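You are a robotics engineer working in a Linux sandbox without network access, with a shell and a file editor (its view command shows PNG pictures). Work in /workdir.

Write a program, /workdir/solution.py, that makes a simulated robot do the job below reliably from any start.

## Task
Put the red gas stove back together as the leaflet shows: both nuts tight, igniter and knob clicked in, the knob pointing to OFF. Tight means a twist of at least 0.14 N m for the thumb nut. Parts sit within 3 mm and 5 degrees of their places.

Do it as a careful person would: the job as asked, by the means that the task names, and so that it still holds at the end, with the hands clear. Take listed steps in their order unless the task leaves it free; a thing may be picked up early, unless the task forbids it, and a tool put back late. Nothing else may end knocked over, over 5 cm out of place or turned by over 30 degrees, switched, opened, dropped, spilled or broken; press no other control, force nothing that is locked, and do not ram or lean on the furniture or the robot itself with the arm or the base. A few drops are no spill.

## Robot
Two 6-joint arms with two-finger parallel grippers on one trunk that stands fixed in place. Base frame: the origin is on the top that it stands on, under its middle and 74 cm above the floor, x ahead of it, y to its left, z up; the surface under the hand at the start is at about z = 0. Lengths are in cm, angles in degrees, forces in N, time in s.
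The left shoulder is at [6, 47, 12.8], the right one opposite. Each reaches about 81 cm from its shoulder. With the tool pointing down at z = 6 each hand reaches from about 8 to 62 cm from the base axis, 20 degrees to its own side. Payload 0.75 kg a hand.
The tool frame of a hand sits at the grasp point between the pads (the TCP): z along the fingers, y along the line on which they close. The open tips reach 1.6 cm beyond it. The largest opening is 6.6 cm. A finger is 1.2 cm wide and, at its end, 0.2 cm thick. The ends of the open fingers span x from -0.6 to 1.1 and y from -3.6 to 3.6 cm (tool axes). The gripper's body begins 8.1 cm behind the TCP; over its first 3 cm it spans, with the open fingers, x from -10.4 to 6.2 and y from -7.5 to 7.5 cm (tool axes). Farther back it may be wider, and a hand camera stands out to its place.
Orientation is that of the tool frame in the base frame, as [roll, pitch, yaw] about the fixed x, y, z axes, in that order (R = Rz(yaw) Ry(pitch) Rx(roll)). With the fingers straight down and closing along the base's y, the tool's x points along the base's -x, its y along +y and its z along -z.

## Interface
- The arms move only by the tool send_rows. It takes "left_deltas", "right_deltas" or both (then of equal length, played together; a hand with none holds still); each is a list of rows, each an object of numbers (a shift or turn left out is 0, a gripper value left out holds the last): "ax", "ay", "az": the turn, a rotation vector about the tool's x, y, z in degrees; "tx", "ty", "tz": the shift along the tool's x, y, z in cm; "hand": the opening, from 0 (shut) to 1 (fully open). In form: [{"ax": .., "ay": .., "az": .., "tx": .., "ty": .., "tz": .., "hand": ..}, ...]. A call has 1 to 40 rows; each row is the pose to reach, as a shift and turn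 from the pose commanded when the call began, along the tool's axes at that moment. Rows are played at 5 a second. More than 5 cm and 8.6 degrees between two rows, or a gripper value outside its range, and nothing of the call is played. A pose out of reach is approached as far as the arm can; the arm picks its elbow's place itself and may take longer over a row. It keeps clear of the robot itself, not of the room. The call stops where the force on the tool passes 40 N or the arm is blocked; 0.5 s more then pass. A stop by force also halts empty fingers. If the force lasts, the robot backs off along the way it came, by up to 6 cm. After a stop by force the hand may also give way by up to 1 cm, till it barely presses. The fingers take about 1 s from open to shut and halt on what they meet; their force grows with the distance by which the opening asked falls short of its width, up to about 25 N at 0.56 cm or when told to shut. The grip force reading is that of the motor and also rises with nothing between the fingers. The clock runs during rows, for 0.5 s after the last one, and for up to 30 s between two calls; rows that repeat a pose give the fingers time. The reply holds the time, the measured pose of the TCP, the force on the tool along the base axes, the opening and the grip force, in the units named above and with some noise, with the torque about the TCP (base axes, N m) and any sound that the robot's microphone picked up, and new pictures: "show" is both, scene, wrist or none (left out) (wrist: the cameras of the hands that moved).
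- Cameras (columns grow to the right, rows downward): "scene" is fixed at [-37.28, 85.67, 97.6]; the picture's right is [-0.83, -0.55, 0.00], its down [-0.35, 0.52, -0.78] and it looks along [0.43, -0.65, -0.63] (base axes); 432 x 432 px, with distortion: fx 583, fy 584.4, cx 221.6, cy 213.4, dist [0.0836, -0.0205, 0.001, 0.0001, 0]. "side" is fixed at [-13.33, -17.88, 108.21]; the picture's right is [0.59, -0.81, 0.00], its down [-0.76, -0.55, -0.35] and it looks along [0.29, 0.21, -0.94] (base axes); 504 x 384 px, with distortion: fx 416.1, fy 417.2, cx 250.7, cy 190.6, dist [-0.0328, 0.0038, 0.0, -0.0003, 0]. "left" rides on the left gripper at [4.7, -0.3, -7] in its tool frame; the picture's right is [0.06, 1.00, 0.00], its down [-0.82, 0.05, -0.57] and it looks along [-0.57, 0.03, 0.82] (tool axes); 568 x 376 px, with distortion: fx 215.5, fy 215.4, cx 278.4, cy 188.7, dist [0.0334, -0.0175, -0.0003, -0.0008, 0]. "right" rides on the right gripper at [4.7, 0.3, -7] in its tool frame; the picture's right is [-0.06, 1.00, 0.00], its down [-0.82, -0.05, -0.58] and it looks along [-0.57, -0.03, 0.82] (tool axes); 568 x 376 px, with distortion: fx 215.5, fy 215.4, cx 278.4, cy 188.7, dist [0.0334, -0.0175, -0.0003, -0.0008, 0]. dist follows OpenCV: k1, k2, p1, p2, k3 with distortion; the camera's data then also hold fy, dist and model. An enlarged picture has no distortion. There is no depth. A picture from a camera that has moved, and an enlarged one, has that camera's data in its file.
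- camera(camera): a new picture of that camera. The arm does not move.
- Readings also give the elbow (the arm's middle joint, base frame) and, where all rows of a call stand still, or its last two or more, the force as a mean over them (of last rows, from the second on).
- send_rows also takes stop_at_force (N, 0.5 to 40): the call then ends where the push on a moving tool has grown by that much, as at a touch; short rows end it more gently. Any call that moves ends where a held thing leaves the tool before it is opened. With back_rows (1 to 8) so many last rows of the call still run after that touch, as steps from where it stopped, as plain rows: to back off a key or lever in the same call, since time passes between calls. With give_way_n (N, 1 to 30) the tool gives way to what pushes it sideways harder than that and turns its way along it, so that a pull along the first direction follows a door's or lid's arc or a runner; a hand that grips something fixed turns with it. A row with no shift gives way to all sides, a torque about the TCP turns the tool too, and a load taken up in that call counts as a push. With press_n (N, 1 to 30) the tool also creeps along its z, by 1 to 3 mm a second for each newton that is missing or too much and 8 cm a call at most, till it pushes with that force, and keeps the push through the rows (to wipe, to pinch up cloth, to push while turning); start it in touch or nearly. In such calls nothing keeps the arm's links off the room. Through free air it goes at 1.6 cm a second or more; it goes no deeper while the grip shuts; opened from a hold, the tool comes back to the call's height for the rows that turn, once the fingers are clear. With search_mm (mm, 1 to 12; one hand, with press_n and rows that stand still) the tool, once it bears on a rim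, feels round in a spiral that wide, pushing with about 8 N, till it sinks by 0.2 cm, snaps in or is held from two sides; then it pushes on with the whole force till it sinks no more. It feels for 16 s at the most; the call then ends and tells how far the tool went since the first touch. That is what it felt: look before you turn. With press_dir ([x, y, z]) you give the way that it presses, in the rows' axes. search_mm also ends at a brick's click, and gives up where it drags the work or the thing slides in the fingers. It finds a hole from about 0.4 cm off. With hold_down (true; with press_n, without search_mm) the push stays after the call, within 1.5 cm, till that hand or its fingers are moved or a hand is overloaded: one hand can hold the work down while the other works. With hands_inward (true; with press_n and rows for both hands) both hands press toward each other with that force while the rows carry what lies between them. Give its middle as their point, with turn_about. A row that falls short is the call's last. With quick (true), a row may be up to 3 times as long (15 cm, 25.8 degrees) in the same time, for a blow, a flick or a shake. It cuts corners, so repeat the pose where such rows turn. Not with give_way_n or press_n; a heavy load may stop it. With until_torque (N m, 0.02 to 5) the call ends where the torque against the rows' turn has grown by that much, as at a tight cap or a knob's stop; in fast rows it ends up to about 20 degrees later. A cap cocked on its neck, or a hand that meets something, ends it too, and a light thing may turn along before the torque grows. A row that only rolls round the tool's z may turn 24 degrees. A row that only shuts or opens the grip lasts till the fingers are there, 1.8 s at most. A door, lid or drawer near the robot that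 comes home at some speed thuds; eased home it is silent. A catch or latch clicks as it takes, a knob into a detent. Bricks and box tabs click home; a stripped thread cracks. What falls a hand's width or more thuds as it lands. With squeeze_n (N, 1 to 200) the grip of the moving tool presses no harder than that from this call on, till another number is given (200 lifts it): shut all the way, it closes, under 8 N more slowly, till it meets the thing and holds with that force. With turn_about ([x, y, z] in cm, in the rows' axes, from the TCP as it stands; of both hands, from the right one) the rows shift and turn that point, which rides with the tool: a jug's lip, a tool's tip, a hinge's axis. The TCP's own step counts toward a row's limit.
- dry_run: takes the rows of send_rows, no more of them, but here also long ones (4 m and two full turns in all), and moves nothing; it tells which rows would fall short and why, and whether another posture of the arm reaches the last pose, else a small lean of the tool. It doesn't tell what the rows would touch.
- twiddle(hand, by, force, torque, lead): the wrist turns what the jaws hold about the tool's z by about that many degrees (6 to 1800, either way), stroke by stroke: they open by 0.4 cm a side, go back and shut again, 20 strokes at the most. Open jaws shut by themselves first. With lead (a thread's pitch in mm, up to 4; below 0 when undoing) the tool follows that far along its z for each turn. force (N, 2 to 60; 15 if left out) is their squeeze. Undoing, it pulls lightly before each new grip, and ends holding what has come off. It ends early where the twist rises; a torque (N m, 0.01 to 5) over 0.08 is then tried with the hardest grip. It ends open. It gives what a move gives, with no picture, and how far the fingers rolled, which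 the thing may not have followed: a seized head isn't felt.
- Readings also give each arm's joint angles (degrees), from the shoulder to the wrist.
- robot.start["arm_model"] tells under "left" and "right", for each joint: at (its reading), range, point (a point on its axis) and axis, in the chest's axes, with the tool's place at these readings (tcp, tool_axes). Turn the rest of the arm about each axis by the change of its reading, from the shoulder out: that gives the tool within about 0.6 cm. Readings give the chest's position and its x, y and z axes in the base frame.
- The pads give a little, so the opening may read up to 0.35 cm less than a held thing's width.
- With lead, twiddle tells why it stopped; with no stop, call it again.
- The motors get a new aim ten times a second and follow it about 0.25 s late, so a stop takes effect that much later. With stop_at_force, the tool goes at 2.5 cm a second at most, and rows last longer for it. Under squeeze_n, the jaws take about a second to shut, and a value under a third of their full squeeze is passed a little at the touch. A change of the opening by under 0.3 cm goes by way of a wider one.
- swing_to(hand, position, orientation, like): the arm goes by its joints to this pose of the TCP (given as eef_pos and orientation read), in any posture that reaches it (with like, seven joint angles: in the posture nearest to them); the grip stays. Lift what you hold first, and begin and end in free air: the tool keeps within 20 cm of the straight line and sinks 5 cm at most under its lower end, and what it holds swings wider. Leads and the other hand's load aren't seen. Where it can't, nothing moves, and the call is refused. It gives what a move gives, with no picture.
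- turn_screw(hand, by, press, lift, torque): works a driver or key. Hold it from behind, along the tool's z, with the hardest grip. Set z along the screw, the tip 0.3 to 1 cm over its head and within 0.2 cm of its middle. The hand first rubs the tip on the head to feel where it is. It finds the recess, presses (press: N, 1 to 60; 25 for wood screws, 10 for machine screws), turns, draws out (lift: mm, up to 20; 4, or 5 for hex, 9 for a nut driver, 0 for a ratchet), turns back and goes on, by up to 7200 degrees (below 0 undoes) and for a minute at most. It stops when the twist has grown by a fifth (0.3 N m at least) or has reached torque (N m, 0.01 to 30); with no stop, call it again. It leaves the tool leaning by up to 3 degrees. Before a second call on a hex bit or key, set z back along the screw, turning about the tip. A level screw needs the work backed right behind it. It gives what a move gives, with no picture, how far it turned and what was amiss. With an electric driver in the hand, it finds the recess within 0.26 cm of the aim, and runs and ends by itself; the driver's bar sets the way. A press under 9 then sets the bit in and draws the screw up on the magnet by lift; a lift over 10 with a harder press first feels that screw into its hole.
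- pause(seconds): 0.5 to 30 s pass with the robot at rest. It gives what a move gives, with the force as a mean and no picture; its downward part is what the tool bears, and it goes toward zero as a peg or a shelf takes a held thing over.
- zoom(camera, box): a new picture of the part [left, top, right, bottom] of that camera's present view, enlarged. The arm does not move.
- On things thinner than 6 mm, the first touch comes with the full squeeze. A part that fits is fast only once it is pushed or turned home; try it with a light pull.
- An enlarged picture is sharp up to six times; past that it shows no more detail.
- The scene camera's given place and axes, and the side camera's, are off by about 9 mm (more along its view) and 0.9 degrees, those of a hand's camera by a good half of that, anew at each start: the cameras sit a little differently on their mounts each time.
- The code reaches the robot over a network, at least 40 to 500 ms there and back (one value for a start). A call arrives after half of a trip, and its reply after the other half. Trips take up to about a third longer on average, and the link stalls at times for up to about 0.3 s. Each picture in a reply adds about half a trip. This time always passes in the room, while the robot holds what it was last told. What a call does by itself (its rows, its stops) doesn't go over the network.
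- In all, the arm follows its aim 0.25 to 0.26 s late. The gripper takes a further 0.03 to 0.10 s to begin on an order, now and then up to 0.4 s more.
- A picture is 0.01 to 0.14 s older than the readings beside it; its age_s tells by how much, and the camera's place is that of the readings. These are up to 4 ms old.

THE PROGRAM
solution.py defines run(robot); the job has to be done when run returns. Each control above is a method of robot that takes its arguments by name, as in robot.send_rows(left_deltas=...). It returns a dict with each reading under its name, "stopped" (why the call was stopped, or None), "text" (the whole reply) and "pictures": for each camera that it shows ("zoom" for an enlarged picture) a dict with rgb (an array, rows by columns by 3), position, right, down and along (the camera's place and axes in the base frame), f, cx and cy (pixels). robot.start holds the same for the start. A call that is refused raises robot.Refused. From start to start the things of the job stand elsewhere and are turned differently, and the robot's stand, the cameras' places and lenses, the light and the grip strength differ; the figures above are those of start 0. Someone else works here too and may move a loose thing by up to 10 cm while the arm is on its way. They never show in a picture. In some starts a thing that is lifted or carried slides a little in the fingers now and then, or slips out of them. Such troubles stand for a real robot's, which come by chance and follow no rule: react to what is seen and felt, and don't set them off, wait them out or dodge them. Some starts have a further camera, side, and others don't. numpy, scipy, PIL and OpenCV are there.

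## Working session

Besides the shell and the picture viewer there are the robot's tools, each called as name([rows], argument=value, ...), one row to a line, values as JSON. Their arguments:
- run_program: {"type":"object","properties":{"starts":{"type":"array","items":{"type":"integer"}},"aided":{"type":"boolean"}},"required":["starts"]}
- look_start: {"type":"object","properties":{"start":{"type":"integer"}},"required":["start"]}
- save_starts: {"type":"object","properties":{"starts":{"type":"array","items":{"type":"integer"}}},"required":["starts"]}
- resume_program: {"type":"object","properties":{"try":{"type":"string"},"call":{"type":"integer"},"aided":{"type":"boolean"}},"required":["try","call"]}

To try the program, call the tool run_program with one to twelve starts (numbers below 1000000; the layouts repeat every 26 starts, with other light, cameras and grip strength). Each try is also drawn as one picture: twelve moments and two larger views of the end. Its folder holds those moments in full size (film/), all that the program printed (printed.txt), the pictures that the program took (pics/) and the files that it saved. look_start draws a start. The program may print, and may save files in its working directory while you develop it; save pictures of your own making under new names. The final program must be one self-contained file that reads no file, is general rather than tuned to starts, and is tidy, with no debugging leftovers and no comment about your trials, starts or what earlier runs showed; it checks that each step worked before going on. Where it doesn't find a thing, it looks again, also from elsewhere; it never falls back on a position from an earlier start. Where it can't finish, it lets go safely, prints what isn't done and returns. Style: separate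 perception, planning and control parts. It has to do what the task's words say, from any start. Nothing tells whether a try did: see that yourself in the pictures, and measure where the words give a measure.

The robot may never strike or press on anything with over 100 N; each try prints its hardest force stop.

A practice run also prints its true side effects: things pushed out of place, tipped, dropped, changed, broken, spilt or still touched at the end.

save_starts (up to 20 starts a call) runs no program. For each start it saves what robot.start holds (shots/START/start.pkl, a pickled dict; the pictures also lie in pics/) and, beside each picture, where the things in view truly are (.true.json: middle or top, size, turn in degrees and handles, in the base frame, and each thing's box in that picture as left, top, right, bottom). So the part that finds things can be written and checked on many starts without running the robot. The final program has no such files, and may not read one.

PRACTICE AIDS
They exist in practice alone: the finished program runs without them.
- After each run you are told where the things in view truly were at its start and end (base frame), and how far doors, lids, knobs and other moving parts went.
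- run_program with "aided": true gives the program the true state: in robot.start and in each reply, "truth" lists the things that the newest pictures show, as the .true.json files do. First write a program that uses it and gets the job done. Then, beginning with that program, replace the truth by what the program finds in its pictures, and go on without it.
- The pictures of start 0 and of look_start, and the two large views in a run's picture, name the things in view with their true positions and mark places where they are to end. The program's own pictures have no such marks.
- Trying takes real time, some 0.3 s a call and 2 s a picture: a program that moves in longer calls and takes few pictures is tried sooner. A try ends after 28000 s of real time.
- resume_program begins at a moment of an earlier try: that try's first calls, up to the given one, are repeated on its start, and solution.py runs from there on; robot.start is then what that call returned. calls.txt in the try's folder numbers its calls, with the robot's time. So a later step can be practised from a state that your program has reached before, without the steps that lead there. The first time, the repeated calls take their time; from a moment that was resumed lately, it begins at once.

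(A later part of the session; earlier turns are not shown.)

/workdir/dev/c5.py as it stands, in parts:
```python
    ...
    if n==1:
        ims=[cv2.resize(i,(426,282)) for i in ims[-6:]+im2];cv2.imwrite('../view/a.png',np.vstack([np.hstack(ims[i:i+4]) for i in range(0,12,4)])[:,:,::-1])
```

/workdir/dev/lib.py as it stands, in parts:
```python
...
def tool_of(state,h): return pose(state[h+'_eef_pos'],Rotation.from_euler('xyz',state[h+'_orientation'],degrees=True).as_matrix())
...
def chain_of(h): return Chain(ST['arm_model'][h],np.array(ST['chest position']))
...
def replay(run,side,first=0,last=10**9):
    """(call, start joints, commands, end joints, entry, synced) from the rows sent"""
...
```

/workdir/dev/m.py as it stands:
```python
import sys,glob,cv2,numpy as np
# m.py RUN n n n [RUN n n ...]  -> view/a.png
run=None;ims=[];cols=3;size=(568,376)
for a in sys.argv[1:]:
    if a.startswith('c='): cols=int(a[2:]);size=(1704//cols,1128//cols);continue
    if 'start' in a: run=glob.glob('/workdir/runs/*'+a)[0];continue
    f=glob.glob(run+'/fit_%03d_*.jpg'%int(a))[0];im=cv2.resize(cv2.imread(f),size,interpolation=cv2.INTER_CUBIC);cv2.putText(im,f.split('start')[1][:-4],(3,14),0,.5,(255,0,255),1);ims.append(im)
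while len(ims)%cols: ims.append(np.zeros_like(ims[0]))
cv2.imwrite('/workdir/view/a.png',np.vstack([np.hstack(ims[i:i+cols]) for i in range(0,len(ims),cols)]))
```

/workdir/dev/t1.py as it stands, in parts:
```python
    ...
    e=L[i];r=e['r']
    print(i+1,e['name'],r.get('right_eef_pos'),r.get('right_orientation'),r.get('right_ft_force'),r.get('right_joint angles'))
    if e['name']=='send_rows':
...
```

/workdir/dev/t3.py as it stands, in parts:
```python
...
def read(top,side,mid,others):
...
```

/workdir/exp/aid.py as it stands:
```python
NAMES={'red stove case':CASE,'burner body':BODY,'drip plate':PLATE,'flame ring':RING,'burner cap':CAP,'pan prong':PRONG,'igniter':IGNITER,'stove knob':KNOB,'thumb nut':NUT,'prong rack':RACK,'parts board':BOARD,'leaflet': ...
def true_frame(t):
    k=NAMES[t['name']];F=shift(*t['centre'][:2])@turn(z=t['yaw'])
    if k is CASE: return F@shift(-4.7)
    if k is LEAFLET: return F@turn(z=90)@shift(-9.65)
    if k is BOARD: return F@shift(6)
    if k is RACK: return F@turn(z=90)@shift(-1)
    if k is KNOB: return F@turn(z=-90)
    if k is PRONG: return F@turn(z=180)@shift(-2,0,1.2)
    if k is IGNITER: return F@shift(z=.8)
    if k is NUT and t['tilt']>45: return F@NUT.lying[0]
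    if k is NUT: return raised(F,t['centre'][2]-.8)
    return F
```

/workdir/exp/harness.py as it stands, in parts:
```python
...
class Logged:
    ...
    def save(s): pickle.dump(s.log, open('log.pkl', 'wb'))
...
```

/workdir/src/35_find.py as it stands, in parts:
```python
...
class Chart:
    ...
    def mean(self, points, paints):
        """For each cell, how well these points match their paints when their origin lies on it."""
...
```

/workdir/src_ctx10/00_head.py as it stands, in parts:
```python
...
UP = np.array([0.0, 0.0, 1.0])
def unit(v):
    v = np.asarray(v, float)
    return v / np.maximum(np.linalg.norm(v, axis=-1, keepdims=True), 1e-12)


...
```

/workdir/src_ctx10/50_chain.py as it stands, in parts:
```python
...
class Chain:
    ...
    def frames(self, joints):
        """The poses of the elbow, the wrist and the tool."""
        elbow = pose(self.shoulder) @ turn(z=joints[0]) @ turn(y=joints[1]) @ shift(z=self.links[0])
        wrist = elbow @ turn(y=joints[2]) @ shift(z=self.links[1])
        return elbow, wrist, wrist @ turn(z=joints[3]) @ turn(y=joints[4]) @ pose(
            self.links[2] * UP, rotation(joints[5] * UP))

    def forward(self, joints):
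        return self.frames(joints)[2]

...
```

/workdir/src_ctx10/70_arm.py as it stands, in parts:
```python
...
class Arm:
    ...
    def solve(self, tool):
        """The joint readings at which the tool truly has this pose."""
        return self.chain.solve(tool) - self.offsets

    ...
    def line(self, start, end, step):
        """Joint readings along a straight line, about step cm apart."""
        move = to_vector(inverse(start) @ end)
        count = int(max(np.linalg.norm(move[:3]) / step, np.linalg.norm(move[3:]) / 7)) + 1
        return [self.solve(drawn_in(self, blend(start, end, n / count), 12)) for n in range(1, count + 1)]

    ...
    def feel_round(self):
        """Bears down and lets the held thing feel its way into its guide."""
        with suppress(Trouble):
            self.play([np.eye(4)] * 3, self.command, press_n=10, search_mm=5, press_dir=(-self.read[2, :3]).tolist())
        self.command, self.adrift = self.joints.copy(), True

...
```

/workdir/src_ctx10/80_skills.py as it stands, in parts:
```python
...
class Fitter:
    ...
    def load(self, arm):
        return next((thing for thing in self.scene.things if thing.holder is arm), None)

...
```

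```bash
cd /workdir && python3 dev/m.py 024_start221 33 34 36 42 45 54 && cat > /tmp/r1.py <<'EOF'
from lib import *
np.set_printoptions(precision=2,suppress=True,linewidth=200)
import sys
for n,q,c,new,e,sync in replay(sys.argv[1],sys.argv[2],int(sys.argv[3]),int(sys.argv[4])):
    print(n,e['name'],'q0',q,'cmd-q0 last2',(c[-2 if len(c)>1 else -1]-q),'moved',new-q,'F',e['r'][sys.argv[2]+'_ft_force'],sync,(e['r'].get('stopped') or '')[:20])
EOF
cp /tmp/r1.py dev/r1.py; cd dev; python3 r1.py 024_start221 left 113 122; python3 r1.py 024_start221 left 296 309
```

```text
113 send_rows q0 [-60.53  28.76  83.99  -1.01  68.99 -94.14] cmd-q0 last2 [ 0.44  1.86  1.02  0.35 -3.23  0.05] moved [ 0.35  1.9   1.34  0.21 -3.33  0.11] F [0.9, 0.0, -0.2] True 
115 send_rows q0 [-60.18  30.66  85.33  -0.8   65.66 -94.03] cmd-q0 last2 [-1.03  0.48 -2.01  1.77  1.68 -1.52] moved [-0.76  0.62 -1.07  1.66  1.18 -1.39] F [1.1, -1.5, -1.2] True 
116 send_rows q0 [-60.94  31.28  84.26   0.86  66.84 -95.41] cmd-q0 last2 [-0.06 -1.27 -0.58 -0.22 -0.22 -0.05] moved [-0.01 -0.04  0.06 -0.08 -0.32  0.02] F [2.2, -4.3, -0.1] True 
117 send_rows q0 [-60.95  31.24  84.32   0.78  66.51 -95.39] cmd-q0 last2 [-0.06  0.88 -0.58 -0.03  0.27 -0.05] moved [-0.01  0.35 -0.26  0.07  0.21 -0.14] F [1.0, -0.1, 6.5] True 
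118 send_rows q0 [-60.96  31.59  84.06   0.86  66.73 -95.54] cmd-q0 last2 [-0.06  0.42  0.37  0.   -0.98 -0.09] moved [ 0.05 -0.    0.04 -0.07 -0.34  0.18] F [3.1, -5.0, 7.9] True 
119 send_rows q0 [-60.91  31.59  84.1    0.79  66.38 -95.36] cmd-q0 last2 [-0.06  0.41  0.36  0.   -0.95 -0.09] moved [ 0.09  0.34  0.07 -0.22 -0.33  0.28] F [0.1, -2.1, 2.7] True 
120 send_rows q0 [-60.82  31.93  84.17   0.57  66.05 -95.08] cmd-q0 last2 [-0.06  0.17  0.12 -0.01 -0.47 -0.07] moved [-0.01 -0.04  0.07  0.01 -0.12 -0.01] F [-1.9, 3.5, 1.3] True 
121 send_rows q0 [-60.83  31.88  84.24   0.58  65.93 -95.09] cmd-q0 last2 [-0.05 -1.   -0.42 -0.03 -0.07 69.95] moved [ 0.02  0.01 -0.07 -0.04  0.   69.47] F [-1.7, 3.1, -1.2] True 
122 send_rows q0 [-60.81  31.9   84.18   0.53  65.93 -25.62] cmd-q0 last2 [ -0.07  -1.02  -0.35   0.01  -0.08 -69.47] moved [  0.03   0.03  -0.05  -0.04  -0.04 -68.98] F [-0.1, 1.5, -0.4] True 
296 send_rows q0 [-47.85  42.23  61.73  -0.8   77.82 -79.16] cmd-q0 last2 [ 0.23  1.97  0.87 -0.05 -1.77  0.01] moved [ 0.03  2.17  0.92 -0.03 -1.56 -0.01] F [-4.0, 3.9, -3.0] True 
298 send_rows q0 [-47.83  44.4   62.65  -0.83  76.26 -79.17] cmd-q0 last2 [ 0.07 -0.52 -1.52  0.48  0.84  0.07] moved [-0.03 -0.11 -0.54  0.29  0.49 -0.02] F [2.9, -4.3, 0.1] True 
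299 send_rows q0 [-47.85  44.29  62.11  -0.54  76.75 -79.19] cmd-q0 last2 [-0.03 -1.47 -0.44  0.33 -0.59  0.  ] moved [ 0.03  0.04 -0.06  0.13 -0.41 -0.01] F [0.0, -0.8, -3.2] True 
300 send_rows q0 [-47.83  44.33  62.05  -0.41  76.35 -79.2 ] cmd-q0 last2 [-0.03 -1.47 -0.44  0.05  0.53  0.  ] moved [-0.03  0.   -0.03  0.04  0.23 -0.04] F [-2.0, 1.0, -2.6] True 
301 send_rows q0 [-47.85  44.33  62.02  -0.38  76.58 -79.23] cmd-q0 last2 [-0.03  0.88 -0.43 -0.04  0.02  0.  ] moved [ 0.02  0.74 -0.02  0.02 -0.02 -0.17] F [1.8, -3.2, 0.3] False stopped in row 5 (le
302 swing_to q0 [-47.83  45.07  62.    -0.36  76.56 -79.41] cmd-q0 last2 [-0.03 -1.48 -0.44 -0.04  0.02  0.  ] moved [0. 0. 0. 0. 0. 0.] F [2.3, -3.3, -1.0] True 
303 send_rows q0 [-47.83  45.07  62.    -0.36  76.56 -79.41] cmd-q0 last2 [-0.03 -3.12 -1.34 -0.05  0.94  0.05] moved [-0.03 -0.41 -0.27 -0.15  0.5  -0.1 ] F [4.5, -5.1, 0.1] True 
304 send_rows q0 [-47.87  44.67  61.72  -0.5   77.05 -79.51] cmd-q0 last2 [ 0.16 -3.11  0.45  0.19 -0.56  0.56] moved [ 0.04 -0.22  0.51  0.09 -0.5   0.41] F [0.6, -0.8, -1.9] True 
306 send_rows q0 [-47.83  44.45  62.23  -0.41  76.55 -79.09] cmd-q0 last2 [-0.02 -1.48 -0.46 -0.28 -0.54 -0.01] moved [-0.   -0.18  0.28 -0.1  -0.59 -0.08] F [2.5, -2.8, -0.4] True 
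307 send_rows q0 [-47.83  44.27  62.52  -0.52  75.96 -79.17] cmd-q0 last2 [-0.02  0.67 -0.45 -0.04  0.08 -0.01] moved [ 0.02  0.76 -0.47  0.02  0.32  0.02] F [1.6, -0.1, 1.6] True 
308 send_rows q0 [-47.81  45.03  62.04  -0.5   76.28 -79.15] cmd-q0 last2 [-0.02  0.08  0.29 -0.04 -0.55 -0.02] moved [0. 0. 0. 0. 0. 0.] F [0.5, 2.4, -0.6] True 
309 send_rows q0 [-47.81  45.03  62.04  -0.5   76.28 -79.15] cmd-q0 last2 [-0.02  0.08  0.29 -0.04 -0.55 -0.02] moved [-0.01  0.02 -0.03 -0.    0.01 -0.01] F [-0.4, 1.0, 2.7] True 
```

View /workdir/view/a.png

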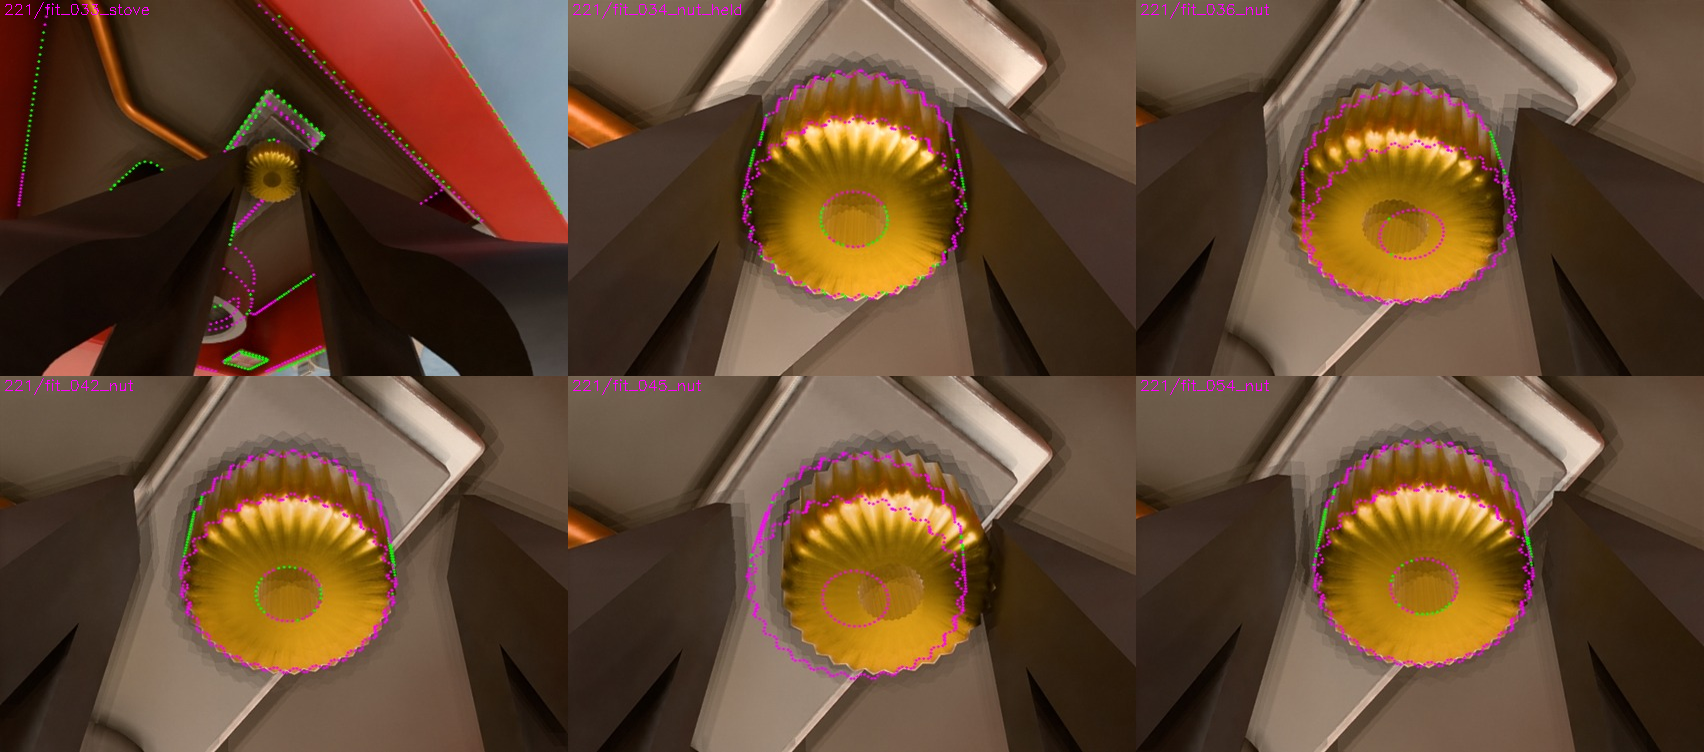

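```bash
cd /workdir && grep -n "put plate\|reach_for plate\|release plate\|TROUBLE" runs/024_start208/dev.txt | cut -c1-150 | head -20; cd dev; sed -i "s/'cmd-q0 last2',(c\[-2 if len(c)>1 else -1\]-q)/'c-q',(c[-2 if len(c)>1 else -1]-q),'end',(c[-1]-new)[:3]/" r1.py; python3 - <<'EOF'
import re
s=open('/workdir/runs/024_start208/dev.txt').read().splitlines()
i=[k for k,l in enumerate(s) if 'put plate' in l][0]
print('\n'.join(l[:130] for l in s[i:i+24]))
EOF
```

```text
55:  48   172 TROUBLE Trouble stopped in row 8 (left hand): the held thing left the tool 
234: 301   759 reach_for plate left lean 0 cost 0.5 to stove
240: 312   792 put plate left to stove
300: 439  1046 TROUBLE Trouble the drip plate does not go into its place 
302: 440  1050 put plate left to table [35. 24.] t0
312: 453  1078   release plate True [0.05 0.15 -0.02|0.0 0.0 -0.3] TRUE [ -4.4 -26.3   1. ] foot 0.0 yaw -90 tilt 0 (mine [ -4.7 -26.3   0.8] y-1 t0)
314: 453  1078 reach_for plate left lean 0 cost 0.5 to stove
320: 463  1095 put plate left to stove
372: 555  1286   release plate True [-0.00 0.00 -0.00|-0.0 0.0 -0.4] TRUE [ 0.1 -0.2  7. ] foot 6.0 yaw -90 tilt 0 (mine [-0.  0.  7.] y-0 t1)
376: 557  1299 TROUBLE Trouble the left arm refuses: it found no way there; nothing moved 
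378: 558  1300 TROUBLE Trouble the left arm refuses: it found no way there; nothing moved 
380: 559  1301 TROUBLE Trouble the left arm refuses: it found no way there; nothing moved 
382: 560  1302 TROUBLE Trouble the left arm refuses: it found no way there; nothing moved 
384: 561  1303 TROUBLE Trouble the left arm refuses: it found no way there; nothing moved 
388: 563  1304 TROUBLE Trouble the left arm refuses: it found no way there; nothing moved 
390: 564  1306 TROUBLE Trouble the left arm refuses: it found no way there; nothing moved 
392: 565  1306 TROUBLE Trouble the left arm refuses: it found no way there; nothing moved 
394: 566  1308 TROUBLE Trouble the left arm refuses: it found no way there; nothing moved 
396: 567  1309 TROUBLE Trouble the left arm refuses: it found no way there; nothing moved 
400: 569  1310 TROUBLE Trouble the left arm refuses: it found no way there; nothing moved 
 312   792 put plate left to stove
 313   798   fit 79 stove  0.71/295 [-0.05 0.04 -0.06|0.8 -0.1 0.6] z 0.03
 313   798   fit 80 plate  0.65/261 [-0.07 0.06 -0.01|-0.3 0.1 1.2] z 10.60
 313   798   held plate True [-0.02 -0.03 -0.01|0.2 -0.3 -1.2]
 314   804   fit 81 stove  0.67/414 [-0.02 -0.06 0.05|0.2 -0.2 -0.7] z 0.08
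 314   804   fit 82 plate  0.71/250 [0.01 -0.04 -0.04|-1.0 -0.2 -0.1] z 6.76
 314   804   held plate True [-0.00 -0.00 0.02|0.2 -1.0 0.1]
 319   816   settle [0.13 -0.17 0.30]
 325   826   land [0.44 -0.64 0.33]
 327   830   sink [0.34 -1.25 0.63][-4.1, 7.1, -0.4]
 328   832   press 5 z 6.53 
 330   835   fit 83 stove  0.65/422 [0.08 -0.07 0.00|0.2 -0.1 -0.1] z 0.09
 330   835   fit 84 plate  0.75/257 [0.02 -0.04 -0.00|-1.6 -0.8 0.3] z 6.80
 330   835   held plate True [-0.03 0.00 0.01|-0.1 -1.8 -0.3]
 335   847   settle [0.11 -0.05 -0.38]
 341   857   land [0.25 -0.66 0.42]
 343   861   sink [0.32 -1.27 0.97][-4.9, 14.1, -4.0]
 344   863   press 5 z 6.61 
 346   866   fit 85 stove  0.67/408 [-0.03 -0.02 -0.02|0.2 -0.2 -0.1] z 0.07
 346   866   fit 86 plate  0.76/251 [0.02 -0.03 0.01|-1.0 -0.7 0.1] z 6.84
 346   866   held plate True [-0.02 -0.00 0.01|-0.3 -1.2 -0.2]
 351   878   settle [0.22 -0.21 0.16]
 357   888   land [0.16 -0.59 0.24]
 359   892   sink [0.40 -1.13 1.02][-4.5, 11.9, -4.6]
```

```bash
cd /workdir/dev; cat > r2.py <<'EOF'
from lib import *
np.set_printoptions(precision=2,suppress=True,linewidth=200)
import sys
s=sys.argv[2]
for n,q,c,new,e,sync in replay(sys.argv[1],s,int(sys.argv[3]),int(sys.argv[4])):
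    T=chain_of(s).forward(new)
    print(n,len(c),'q',new[1:5],'hold',c[-2 if len(c)>1 else -1][1:5],'end',c[-1][1:5],'q-end',(new-c[-1])[1:5],'z %.2f'%T[2,3],'F',e['r'][s+'_ft_force'],(e['r'].get('stopped') or '')[:20])
EOF
python3 r2.py 024_start208 left 311 345
```

```text
311 2 q [ 22.57 105.66  -1.91  53.5 ] hold [ 21.37 105.53  -1.79  53.35] end [ 21.37 105.53  -1.79  53.35] q-end [ 1.2   0.14 -0.12  0.14] z 2.51 F [-1.3, 1.7, 0.4] 
312 9 q [ 20.86 103.6   -2.05  57.32] hold [ 18.06 103.38  -1.8   57.35] end [ 19.01 104.06  -1.81  57.04] q-end [ 1.85 -0.46 -0.25  0.28] z 4.44 F [3.4, -3.1, -3.2] 
313 20 q [52.44 34.45 -2.2  94.53] hold [50.32 36.03 -1.82 93.33] end [50.32 36.03 -1.82 93.33] q-end [ 2.12 -1.58 -0.38  1.2 ] z 13.10 F [-2.8, 6.2, -3.3] 
314 8 q [54.6  38.   -1.42 90.19] hold [52.87 40.34 -1.01 89.  ] end [51.56 39.65 -1.24 89.32] q-end [ 3.04 -1.65 -0.18  0.87] z 9.20 F [-3.0, 8.3, -4.5] 
315 4 q [54.14 38.   -1.41 90.76] hold [50.36 40.13 -1.   89.45] end [51.59 39.38 -1.24 89.84] q-end [ 2.54 -1.38 -0.17  0.92] z 9.64 F [-4.5, 11.0, -5.0] 
316 4 q [54.34 36.05 -2.21 92.49] hold [52.22 37.92 -1.99 91.65] end [52.22 37.92 -1.74 91.18] q-end [ 2.12 -1.87 -0.47  1.3 ] z 10.48 F [-2.9, 8.5, -2.4] 
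317 4 q [54.32 38.51 -1.33 90.18] hold [50.21 40.28 -0.98 89.3 ] end [51.52 39.46 -1.19 89.69] q-end [ 2.81 -0.95 -0.15  0.5 ] z 9.20 F [-2.8, 6.7, -5.6] 
318 4 q [54.2  38.46 -1.51 90.22] hold [50.06 40.43 -1.24 89.27] end [51.44 39.53 -1.19 89.67] q-end [ 2.76 -1.07 -0.32  0.55] z 9.34 F [-3.9, 9.9, -6.3] 
319 4 q [54.25 37.37 -1.96 91.6 ] hold [52.13 38.53 -1.77 91.02] end [52.13 38.53 -1.56 90.6 ] q-end [ 2.12 -1.17 -0.4   1.01] z 9.88 F [-4.6, 12.8, -5.3] 
320 4 q [54.22 36.17 -2.28 92.38] hold [52.18 37.44 -2.15 91.72] end [52.18 37.44 -1.97 91.37] q-end [ 2.04 -1.27 -0.31  1.01] z 10.53 F [-1.1, 3.1, -1.7] 
321 4 q [54.31 34.87 -2.49 93.66] hold [52.15 36.24 -2.34 92.73] end [52.15 36.24 -2.18 92.44] q-end [ 2.16 -1.38 -0.31  1.22] z 11.13 F [-4.2, 10.3, -4.8] 
322 4 q [54.3  34.24 -2.64 93.98] hold [52.24 34.94 -2.61 93.78] end [52.24 34.94 -2.46 93.57] q-end [ 2.06 -0.7  -0.18  0.41] z 11.47 F [-4.7, 12.8, -6.0] 
323 4 q [54.32 32.71 -2.9  95.24] hold [52.22 34.31 -2.97 94.4 ] end [52.22 34.31 -2.82 94.16] q-end [ 2.09 -1.6  -0.08  1.08] z 12.25 F [-6.2, 15.6, -6.4] 
324 4 q [54.34 31.28 -3.19 96.51] hold [52.24 32.78 -3.13 95.72] end [52.24 32.78 -2.97 95.54] q-end [ 2.09 -1.5  -0.22  0.97] z 12.98 F [-5.0, 16.4, -6.3] 
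325 8 q [59.39 29.2  -3.13 97.09] hold [58.15 31.37 -2.99 95.81] end [56.65 31.36 -2.99 95.81] q-end [ 2.74 -2.16 -0.14  1.28] z 9.25 F [-3.8, 9.0, -4.8] 
326 6 q [59.55 28.73 -3.33 96.76] hold [57.17 31.64 -2.92 94.9 ] end [57.24 30.66 -2.93 95.04] q-end [ 2.31 -1.92 -0.4   1.72] z 9.32 F [-9.1, 19.5, -5.3] 
327 6 q [59.76 28.36 -3.56 96.37] hold [57.14 31.2  -3.12 94.56] end [57.38 30.22 -3.13 94.7 ] q-end [ 2.38 -1.86 -0.44  1.68] z 9.30 F [-4.1, 7.1, -0.4] 
328 6 q [60.43 27.3  -4.02 96.98] hold [59.72 29.77 -4.67 95.5 ] end [59.13 29.42 -3.36 95.68] q-end [ 1.3  -2.12 -0.66  1.31] z 9.21 F [-4.7, 7.9, 6.9] 
329 3 q [62.05 23.79 -4.23 98.62] hold [59.88 25.48 -3.84 97.26] end [58.37 26.46 -3.83 97.12] q-end [ 3.68 -2.67 -0.4   1.5 ] z 9.44 F [3.6, -17.3, 6.3] 
330 6 q [53.78 39.38 -1.5  89.62] hold [49.91 40.58 -0.98 89.23] end [51.37 39.61 -1.15 89.36] q-end [ 2.41 -0.23 -0.36  0.26] z 9.26 F [-2.7, 8.4, -5.9] 
331 4 q [56.12 34.68 -1.93 93.54] hold [55.   34.66 -1.73 93.08] end [53.48 35.66 -1.55 93.  ] q-end [ 2.64 -0.98 -0.38  0.54] z 9.51 F [-1.0, 2.3, -3.6] 
332 4 q [56.12 34.11 -2.27 94.36] hold [53.92 34.84 -2.15 93.82] end [53.92 34.84 -1.99 93.72] q-end [ 2.2  -0.73 -0.27  0.64] z 9.82 F [-4.0, 10.8, -4.5] 
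333 4 q [56.08 33.36 -2.12 94.87] hold [53.92 34.28 -1.8  94.4 ] end [53.92 34.28 -1.96 94.31] q-end [ 2.16 -0.92 -0.16  0.56] z 10.24 F [-3.9, 9.6, -4.2] 
334 4 q [56.04 35.33 -1.84 93.21] hold [51.96 36.66 -1.38 92.92] end [53.42 35.73 -1.53 93.02] q-end [ 2.62 -0.41 -0.3   0.18] z 9.26 F [1.8, -8.1, -0.4] 
335 4 q [55.95 35.7  -1.58 93.26] hold [51.85 36.72 -1.37 93.12] end [53.37 35.76 -1.52 93.08] q-end [ 2.59 -0.06 -0.06  0.18] z 9.15 F [2.5, -8.6, -1.8] 
336 4 q [55.87 35.63 -1.74 93.08] hold [53.66 35.88 -1.73 92.93] end [53.66 35.88 -1.59 92.84] q-end [ 2.21 -0.25 -0.14  0.25] z 9.26 F [-3.1, 9.3, -6.0] 
337 4 q [55.86 34.17 -1.85 94.03] hold [53.58 35.81 -1.94 93.04] end [53.58 35.81 -1.79 92.91] q-end [ 2.29 -1.64 -0.06  1.12] z 10.02 F [-4.3, 14.8, -4.4] 
338 4 q [56.05 32.61 -2.   95.08] hold [53.57 34.35 -1.92 94.23] end [53.57 34.35 -1.76 94.18] q-end [ 2.48 -1.74 -0.25  0.9 ] z 10.65 F [-0.4, 1.1, -1.5] 
339 4 q [55.92 32.04 -2.02 95.87] hold [53.75 32.79 -1.9  95.53] end [53.75 32.79 -1.83 95.52] q-end [ 2.17 -0.75 -0.2   0.35] z 11.07 F [-4.2, 12.0, -6.2] 
340 4 q [55.99 30.31 -2.06 97.12] hold [53.63 32.22 -1.97 96.11] end [53.63 32.22 -1.85 96.07] q-end [ 2.36 -1.91 -0.21  1.05] z 11.90 F [-4.3, 15.6, -7.6] 
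341 8 q [59.56 28.91 -2.04 97.49] hold [58.64 30.5  -1.87 96.49] end [57.06 30.49 -1.87 96.49] q-end [ 2.5  -1.59 -0.17  1.01] z 9.23 F [-4.9, 13.0, -4.6] 
342 6 q [59.46 28.48 -2.06 96.91] hold [57.05 31.43 -1.84 95.51] end [57.2  30.48 -1.84 95.5 ] q-end [ 2.26 -2.01 -0.22  1.41] z 9.52 F [-5.9, 16.9, -5.3] 
343 6 q [59.27 28.74 -2.47 96.16] hold [56.61 31.04 -1.86 94.91] end [57.07 30.1  -1.87 94.89] q-end [ 2.2  -1.36 -0.6   1.27] z 9.55 F [-4.9, 14.1, -4.0] 
344 6 q [59.99 28.1  -2.94 96.63] hold [59.11 30.22 -3.71 95.36] end [58.52 29.86 -2.27 95.53] q-end [ 1.47 -1.77 -0.67  1.1 ] z 9.20 F [-4.8, 13.2, 0.5] 
345 3 q [61.52 25.2  -3.29 98.03] hold [59.31 26.45 -2.75 96.8 ] end [57.72 27.39 -2.74 96.82] q-end [ 3.8  -2.19 -0.54  1.21] z 9.21 F [5.1, -19.4, 4.4] 
```

```bash
cd /workdir/dev; cat > r3.py <<'EOF'
from lib import *
np.set_printoptions(precision=2,suppress=True,linewidth=200)
rows=[]
for run in sorted(glob.glob('/workdir/runs/024_start*')):
    run=run.split('/')[-1]
    for s in ('left','right'):
        k=0
        for n,q,c,new,e,sync in replay(run,s):
            k=0 if e['name']=='swing_to' else k+1
            if not sync: continue
            ch=chain_of(s);d=ch.forward(new)[:3,3]-ch.forward(c[-1])[:3,3];rad=unit((ch.forward(new)[:3,3]-ch.shoulder)*(1,1,0))
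            rows.append((int(run[-3:]),s=='left',n,k,*(new-c[-1]),*new,d@rad,d[2],e['r'][s+'_width']))
R=np.array(rows);np.save('/tmp/R.npy',R)
for a,b in ((0,3),(3,10),(10,20),(20,40),(40,80),(80,160),(160,999)):
    m=(R[:,3]>=a)&(R[:,3]<b);print(a,b,m.sum(),'mean',R[m,4:10].mean(0),'sd',R[m,4:10].std(0))
for a,b in ((12,30),(30,40),(40,55),(55,80),(80,110),(110,170)):
    m=(R[:,12]>=a)&(R[:,12]<b);print('elbow',a,b,m.sum(),'mean',R[m,4:10].mean(0),'sd',R[m,4:10].std(0),R[m,16:18].mean(0))
for st in np.unique(R[:,0]):
  for s in (1,0):
    m=(R[:,0]==st)&(R[:,1]==s)&(R[:,12]<50)
    if m.sum()>5: print(st,s,m.sum(),'mean',R[m,4:10].mean(0),'sd',R[m,4:10].std(0))
EOF
python3 r3.py
```

```text
0 3 158 mean [-0.01  1.04  0.28  0.02  0.01 -0.  ] sd [0.2  0.58 0.46 0.12 0.28 0.22]
3 10 269 mean [-0.    1.07  0.35  0.01  0.03  0.01] sd [0.18 0.58 0.4  0.13 0.26 0.23]
10 20 356 mean [-0.01  1.14  0.39  0.03 -0.01 -0.02] sd [0.11 0.5  0.33 0.13 0.24 0.21]
20 40 640 mean [ 0.    1.22  0.4   0.02 -0.   -0.02] sd [0.12 0.46 0.42 0.15 0.29 0.21]
40 80 1210 mean [ 0.01  1.3   0.37  0.    0.01 -0.03] sd [0.1  0.42 0.54 0.15 0.33 0.26]
80 160 988 mean [ 0.04  1.48  0.05  0.05  0.2  -0.02] sd [0.13 0.65 1.15 0.21 0.65 0.29]
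160 999 319 mean [ 0.16  1.85 -1.03  0.16  0.84  0.06] sd [0.19 0.98 1.32 0.32 0.69 0.2 ]
elbow 12 30 461 mean [ 0.1   1.94 -0.72  0.03  0.66  0.03] sd [0.14 0.77 1.53 0.26 0.86 0.25] [-0.04 -1.54]
elbow 30 40 375 mean [ 0.01  1.84 -0.21  0.03  0.34 -0.04] sd [0.13 0.64 1.   0.25 0.56 0.17] [-0.14 -1.71]
elbow 40 55 637 mean [-0.    1.43  0.55  0.02 -0.1  -0.02] sd [0.1  0.35 0.44 0.16 0.31 0.26] [-0.32 -1.64]
elbow 55 80 903 mean [ 0.01  1.33  0.43  0.03 -0.02 -0.02] sd [0.09 0.3  0.31 0.12 0.23 0.21] [-0.28 -1.34]
elbow 80 110 1135 mean [ 0.02  1.06  0.3   0.04  0.07 -0.02] sd [0.17 0.38 0.27 0.19 0.22 0.27] [-0.26 -0.87]
elbow 110 170 410 mean [ 0.02  0.7   0.28  0.03  0.03 -0.01] sd [0.18 0.3  0.25 0.18 0.21 0.3 ] [-0.28 -0.45]
208.0 1 253 mean [ 0.09  2.59 -1.39 -0.23  0.89  0.  ] sd [0.09 0.79 1.45 0.16 0.77 0.12]
208.0 0 95 mean [ 0.08  1.38  0.75  0.11 -0.24 -0.03] sd [0.06 0.27 0.35 0.12 0.25 0.3 ]
210.0 1 157 mean [-0.03  1.5   0.65  0.16 -0.16 -0.07] sd [0.05 0.36 0.49 0.16 0.35 0.25]
210.0 0 99 mean [-0.04  1.3   0.62 -0.04 -0.09 -0.03] sd [0.08 0.26 0.23 0.1  0.19 0.3 ]
212.0 1 14 mean [ 0.08  1.62  0.51  0.02 -0.08  0.  ] sd [0.06 0.31 0.53 0.09 0.28 0.13]
212.0 0 81 mean [ 0.08  1.42  0.52  0.09  0.07 -0.07] sd [0.1  0.47 0.8  0.1  0.47 0.11]
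213.0 1 13 mean [-0.02  1.56  0.33  0.05  0.11 -0.03] sd [0.06 0.44 0.47 0.1  0.3  0.11]
213.0 0 116 mean [-0.16  1.88 -0.78  0.31  0.67 -0.19] sd [0.12 0.6  0.96 0.23 0.54 0.19]
215.0 1 24 mean [-0.05  1.55  0.92 -0.   -0.32 -0.06] sd [0.07 0.27 0.37 0.12 0.25 0.09]
215.0 0 42 mean [ 0.    1.6   0.44  0.02 -0.09  0.03] sd [0.09 0.9  1.81 0.34 1.1  0.66]
216.0 1 27 mean [-0.02  1.55  0.53 -0.05 -0.01  0.  ] sd [0.07 0.33 0.44 0.12 0.24 0.08]
216.0 0 118 mean [ 0.01  1.43  0.59 -0.02 -0.05 -0.  ] sd [0.05 0.28 0.42 0.1  0.28 0.24]
218.0 1 6 mean [-0.07  1.68  0.45  0.1   0.08 -0.02] sd [0.03 0.12 0.25 0.07 0.12 0.1 ]
218.0 0 18 mean [ 0.02  1.45  0.4  -0.09 -0.01  0.12] sd [0.06 0.24 0.25 0.09 0.31 0.11]
221.0 1 11 mean [ 0.02  1.38  0.4  -0.07  0.11  0.08] sd [0.07 0.35 0.32 0.05 0.22 0.09]
221.0 0 213 mean [ 0.18  1.85 -1.12  0.17  0.94  0.12] sd [0.13 0.71 1.59 0.15 0.88 0.13]
```

```bash
cd /workdir/dev; cat > r4.py <<'EOF'
from lib import *
R=np.load('/tmp/R.npy')
ims=[]
for st,s in ((208,1),(221,1),(213,0),(216,0),(210,1),(215,0)):
    m=(R[:,0]==st)&(R[:,1]==s);X=R[m];ch=chain_of('left' if s else 'right');im=np.full((300,850,3),255,np.uint8)
    cv2.line(im,(0,150),(850,150),(0,0,0),1)
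    for y in (-1,-.5,.5,1): cv2.line(im,(0,int(150-y*120)),(850,int(150-y*120)),(200,200,200),1)
    for r in X:
        q=r[10:16];c=q-r[4:10];lean=np.sin(np.radians(q[1]));mid=np.array([0,(0.05+.35*lean+max(1.25+1.9*lean,.2))/2,.35,0,0,0])
        d=ch.frames(q-mid)[1][:3,3]-ch.frames(c)[1][:3,3];w=ch.frames(q)[1][:3,3]-ch.shoulder
        x=int(r[2]*850/X[:,2].max())
        for v,col in ((d@unit(w),(0,0,255)),(d@unit(np.cross(UP,w)),(255,0,0))): cv2.circle(im,(x,int(150-v*120)),1,col,-1)
        if r[3]==0: cv2.line(im,(x,0),(x,20),(0,160,0),1)
        cv2.circle(im,(x,int(299-q[2]/3)),1,(0,160,160),-1)
    cv2.putText(im,f'{st} {s} n={X[:,2].max():.0f}',(3,40),0,.5,(0,0,0),1);ims.append(im)
cv2.imwrite('../view/a.png',np.vstack([np.hstack(ims[i:i+2]) for i in (0,2,4)]))
EOF
python3 r4.py
```

```text
(no output)
```

View /workdir/view/a.png

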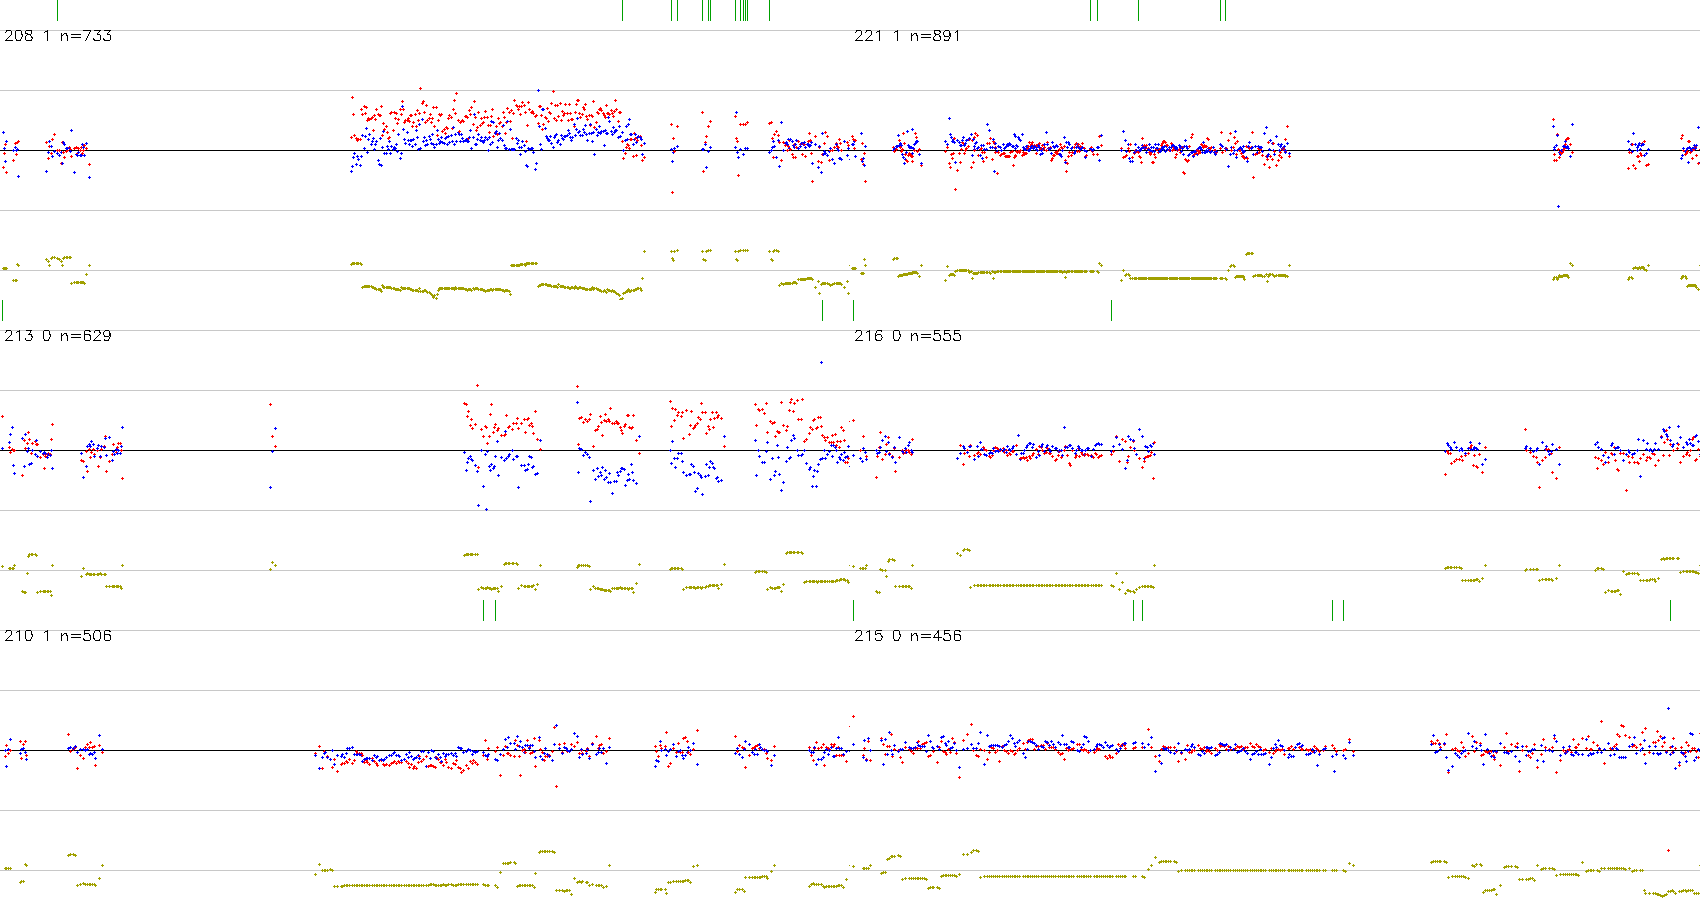

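```bash
cd /workdir/dev; cat > r5.py <<'EOF'
from lib import *
np.set_printoptions(precision=2,suppress=True,linewidth=200)
for run in sorted(glob.glob('/workdir/runs/024_start*')):
    run=run.split('/')[-1];L=load(run)
    for s in ('left','right'):
        ch=chain_of(s);X=[]
        for n,q,c,new,e,sync in replay(run,s):
            lean=np.sin(np.radians(new[1]));mid=np.array([0,(0.05+.35*lean+max(1.25+1.9*lean,.2))/2,.35,0,0,0])
            d=ch.frames(new-mid)[1][:3,3]-ch.frames(c[-1])[1][:3,3];w=ch.frames(new)[1][:3,3]-ch.shoulder
            X.append((n,d@unit(w),d[2],sync,e['name']=='swing_to',*new))
        X=np.array(X)
        for i in np.flatnonzero(np.diff(X[:,0])>15):
            ev=[(e['name'][:5] if e['name']=='swing_to' else '')+(e['r'].get('stopped') or '').split(':')[-1][:22]+('FEEL' if 'search_mm' in e['args'] else '') for e in L[int(X[i,0]):int(X[i+1,0])-1]]
            print(run[-3:],s,X[i:i+2,0],'before',X[max(i-8,0):i+1,1:3].mean(0),'after',X[i+1:i+12,1:3].mean(0),'idle moved',(ch.solve(tool_of(L[int(X[i+1,0])-2]['state'],s))-X[i,5:])[1:3],sorted(set(ev)-{''}))
EOF
python3 r5.py | cut -c1-230
```

```text
208 left [16. 40.] before [-0.03 -0.06] after [0.03 0.07] idle moved [-0.2  -0.06] []
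208 left [ 77. 303.] before [-0.01  0.01] after [ 0.21 -0.04] idle moved [-0.25 -0.2 ] [' the torque grew by th', 'swing']
208 right [39. 78.] before [-0.06  0.  ] after [-0.09 -0.03] idle moved [-0.26 -0.37] [' the held thing left t', 'swing']
210 left [16. 41.] before [ 0.   -0.01] after [ 0. -0.] idle moved [-0.41  0.1 ] []
210 left [ 61. 188.] before [0.01 0.05] after [-0.08 -0.2 ] idle moved [-0.53  0.1 ] [' the torque grew by th', 'swing']
210 left [363. 390.] before [ 0.03 -0.01] after [-0.01  0.12] idle moved [-0.51  0.15] []
210 left [415. 438.] before [0.04 0.32] after [ 0.01 -0.05] idle moved [-0.54  0.3 ] []
210 left [461. 482.] before [-0.01  0.05] after [-0.01 -0.05] idle moved [-0.43  0.25] []
210 right [40. 62.] before [-0.03  0.01] after [-0.02  0.05] idle moved [-0.38 -0.05] []
210 right [187. 364.] before [0.03 0.43] after [-0. -0.] idle moved [-0.78  0.25] [' the torque grew by th', 'swing']
210 right [389. 416.] before [0.04 0.08] after [-0.02 -0.07] idle moved [-0.34  0.11] []
210 right [437. 462.] before [-0.   -0.09] after [ 0.01 -0.02] idle moved [-0.33 -0.07] []
210 right [481. 507.] before [-0.01 -0.01] after [-0.02  0.05] idle moved [-0.29  0.07] []
212 left [16. 41.] before [ 0.02 -0.07] after [-0.01 -0.02] idle moved [-0.45 -0.27] []
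212 left [61. 82.] before [0.   0.12] after [-0.01 -0.01] idle moved [-0.42 -0.03] []
212 left [345. 372.] before [0.01 0.06] after [-0.01 -0.03] idle moved [ 0.   -0.14] []
212 left [389. 413.] before [ 0.01 -0.02] after [-0.04 -0.02] idle moved [-0.29 -0.18] []
212 left [437. 488.] before [-0.02 -0.02] after [-0.01 -0.12] idle moved [-0.21  0.02] []
212 right [40. 62.] before [ 0.02 -0.03] after [0.04 0.08] idle moved [-0.39 -0.43] []
212 right [ 81. 346.] before [0.05 0.03] after [0.07 0.17] idle moved [-0.81  0.39] [' the torque grew by th', 'swing']
212 right [371. 390.] before [0.02 0.14] after [-0.06 -0.07] idle moved [-0.2   0.08] []
212 right [412. 438.] before [-0.05  0.21] after [0.01 0.06] idle moved [-0.08  0.36] []
212 right [487. 507.] before [-0.03  0.26] after [-0.04 -0.06] idle moved [-0.26  0.17] []
213 left [16. 40.] before [-0.03 -0.04] after [0.04 0.04] idle moved [ 0.22 -0.37] []
213 left [59. 92.] before [ 0.02 -0.03] after [0.02 0.04] idle moved [-0.27 -0.32] []
213 left [343. 401.] before [0.01 0.07] after [-0.03 -0.05] idle moved [-0.14 -0.14] []
213 left [426. 474.] before [-0.05 -0.05] after [ 0.  -0.1] idle moved [-0.15 -0.15] []
213 left [495. 537.] before [-0.04 -0.07] after [-0.02 -0.14] idle moved [-0.08 -0.16] []
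213 right [39. 60.] before [-0.01 -0.37] after [-0.06 -0.13] idle moved [-0.26 -0.07] []
213 right [ 91. 200.] before [-0.02  0.34] after [0.25 0.11] idle moved [ 0.02 -0.49] [' the torque grew by th', 'swing']
213 right [204. 344.] before [0.04 0.38] after [0.25 0.18] idle moved [-0.18 -0.01] [' the torque grew by th', 'swing']
213 right [400. 427.] before [0.19 0.5 ] after [0.23 0.11] idle moved [-0.19 -0.31] []
213 right [473. 496.] before [0.19 0.02] after [0.29 0.06] idle moved [-0.5 -0.1] []
213 right [536. 559.] before [0.24 0.49] after [0.28 0.05] idle moved [-0.3  -0.39] []
215 left [ 16. 271.] before [ 0.02 -0.03] after [-0.11 -0.32] idle moved [-0.35  0.16] [' the torque grew by th', 'swing']
215 right [270. 312.] before [0.03 0.17] after [ 0.03 -0.  ] idle moved [-0.54  0.04] []
216 left [16. 42.] before [ 0.01 -0.11] after [-0.02 -0.12] idle moved [-0.33 -0.1 ] []
216 left [ 69. 200.] before [0.   0.02] after [-0.17 -0.26] idle moved [-0.36 -0.08] [' the torque grew by th', 'swing']
216 left [388. 416.] before [-0.02 -0.05] after [-0.01 -0.03] idle moved [-0.63 -0.16] []
216 left [440. 464.] before [-0.06 -0.05] after [-0.06 -0.01] idle moved [-0.25 -0.1 ] []
216 right [41. 70.] before [-0.01  0.08] after [-0.03  0.01] idle moved [-0.29  0.05] []
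216 right [199. 389.] before [-0.07 -0.09] after [-0.07  0.05] idle moved [-0.68  0.14] [' the torque grew by th', 'swing']
216 right [415. 441.] before [-0.07  0.03] after [-0.05 -0.  ] idle moved [-0.27  0.  ] []
216 right [463. 487.] before [-0.07  0.01] after [-0.07 -0.1 ] idle moved [-0.34  0.08] []
218 left [16. 47.] before [-0.02 -0.09] after [ 0.02 -0.07] idle moved [-0.32 -0.2 ] []
218 left [171. 273.] before [0.05 0.17] after [ 0.03 -0.06] idle moved [-0.35  0.17] [' the torque grew by th', 'swing']
218 right [46. 68.] before [-0.01 -0.04] after [-0.03  0.  ] idle moved [-0.36 -0.48] []
218 right [ 72. 172.] before [0. 0.] after [-0.05 -0.02] idle moved [-0.65  0.08] [' the torque grew by th', 'swing']
221 left [16. 46.] before [-0.01 -0.1 ] after [0.04 0.03] idle moved [-0.04 -0.43] []
221 left [ 75. 100.] before [-0.    0.25] after [-0.07 -0.12] idle moved [-0.3  -0.24] []
221 left [264. 285.] before [0.03 0.22] after [-0.02 -0.  ] idle moved [-0.31  0.02] []
221 left [461. 737.] before [0.02 0.1 ] after [ 0.   -0.08] idle moved [-0.33 -0.22] []
221 left [757. 816.] before [0.04 0.21] after [-0.07  0.01] idle moved [-0.17 -0.15] ['swing']
221 left [837. 872.] before [-0.03 -0.05] after [ 0.02 -0.02] idle moved [-0.44  0.07] []
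221 right [45. 76.] before [0.07 0.38] after [0.05 0.09] idle moved [-0.78  0.34] []
221 right [ 99. 265.] before [0.06 0.09] after [0.13 0.2 ] idle moved [-0.84  0.39] [' the torque grew by th', 'swing']
221 right [284. 462.] before [0.13 0.19] after [0.32 0.44] idle moved [-0.46  0.16] [' the force on the tool', ' the torque grew by th', 'swing']
221 right [736. 758.] before [0.14 0.35] after [0.1  0.31] idle moved [-0.22 -0.11] []
221 right [815. 838.] before [-0.04  0.1 ] after [0.   0.05] idle moved [-0.37 -0.2 ] []
221 right [871. 892.] before [-0.04  0.19] after [-0.02 -0.05] idle moved [-0.24 -0.2 ] []
```

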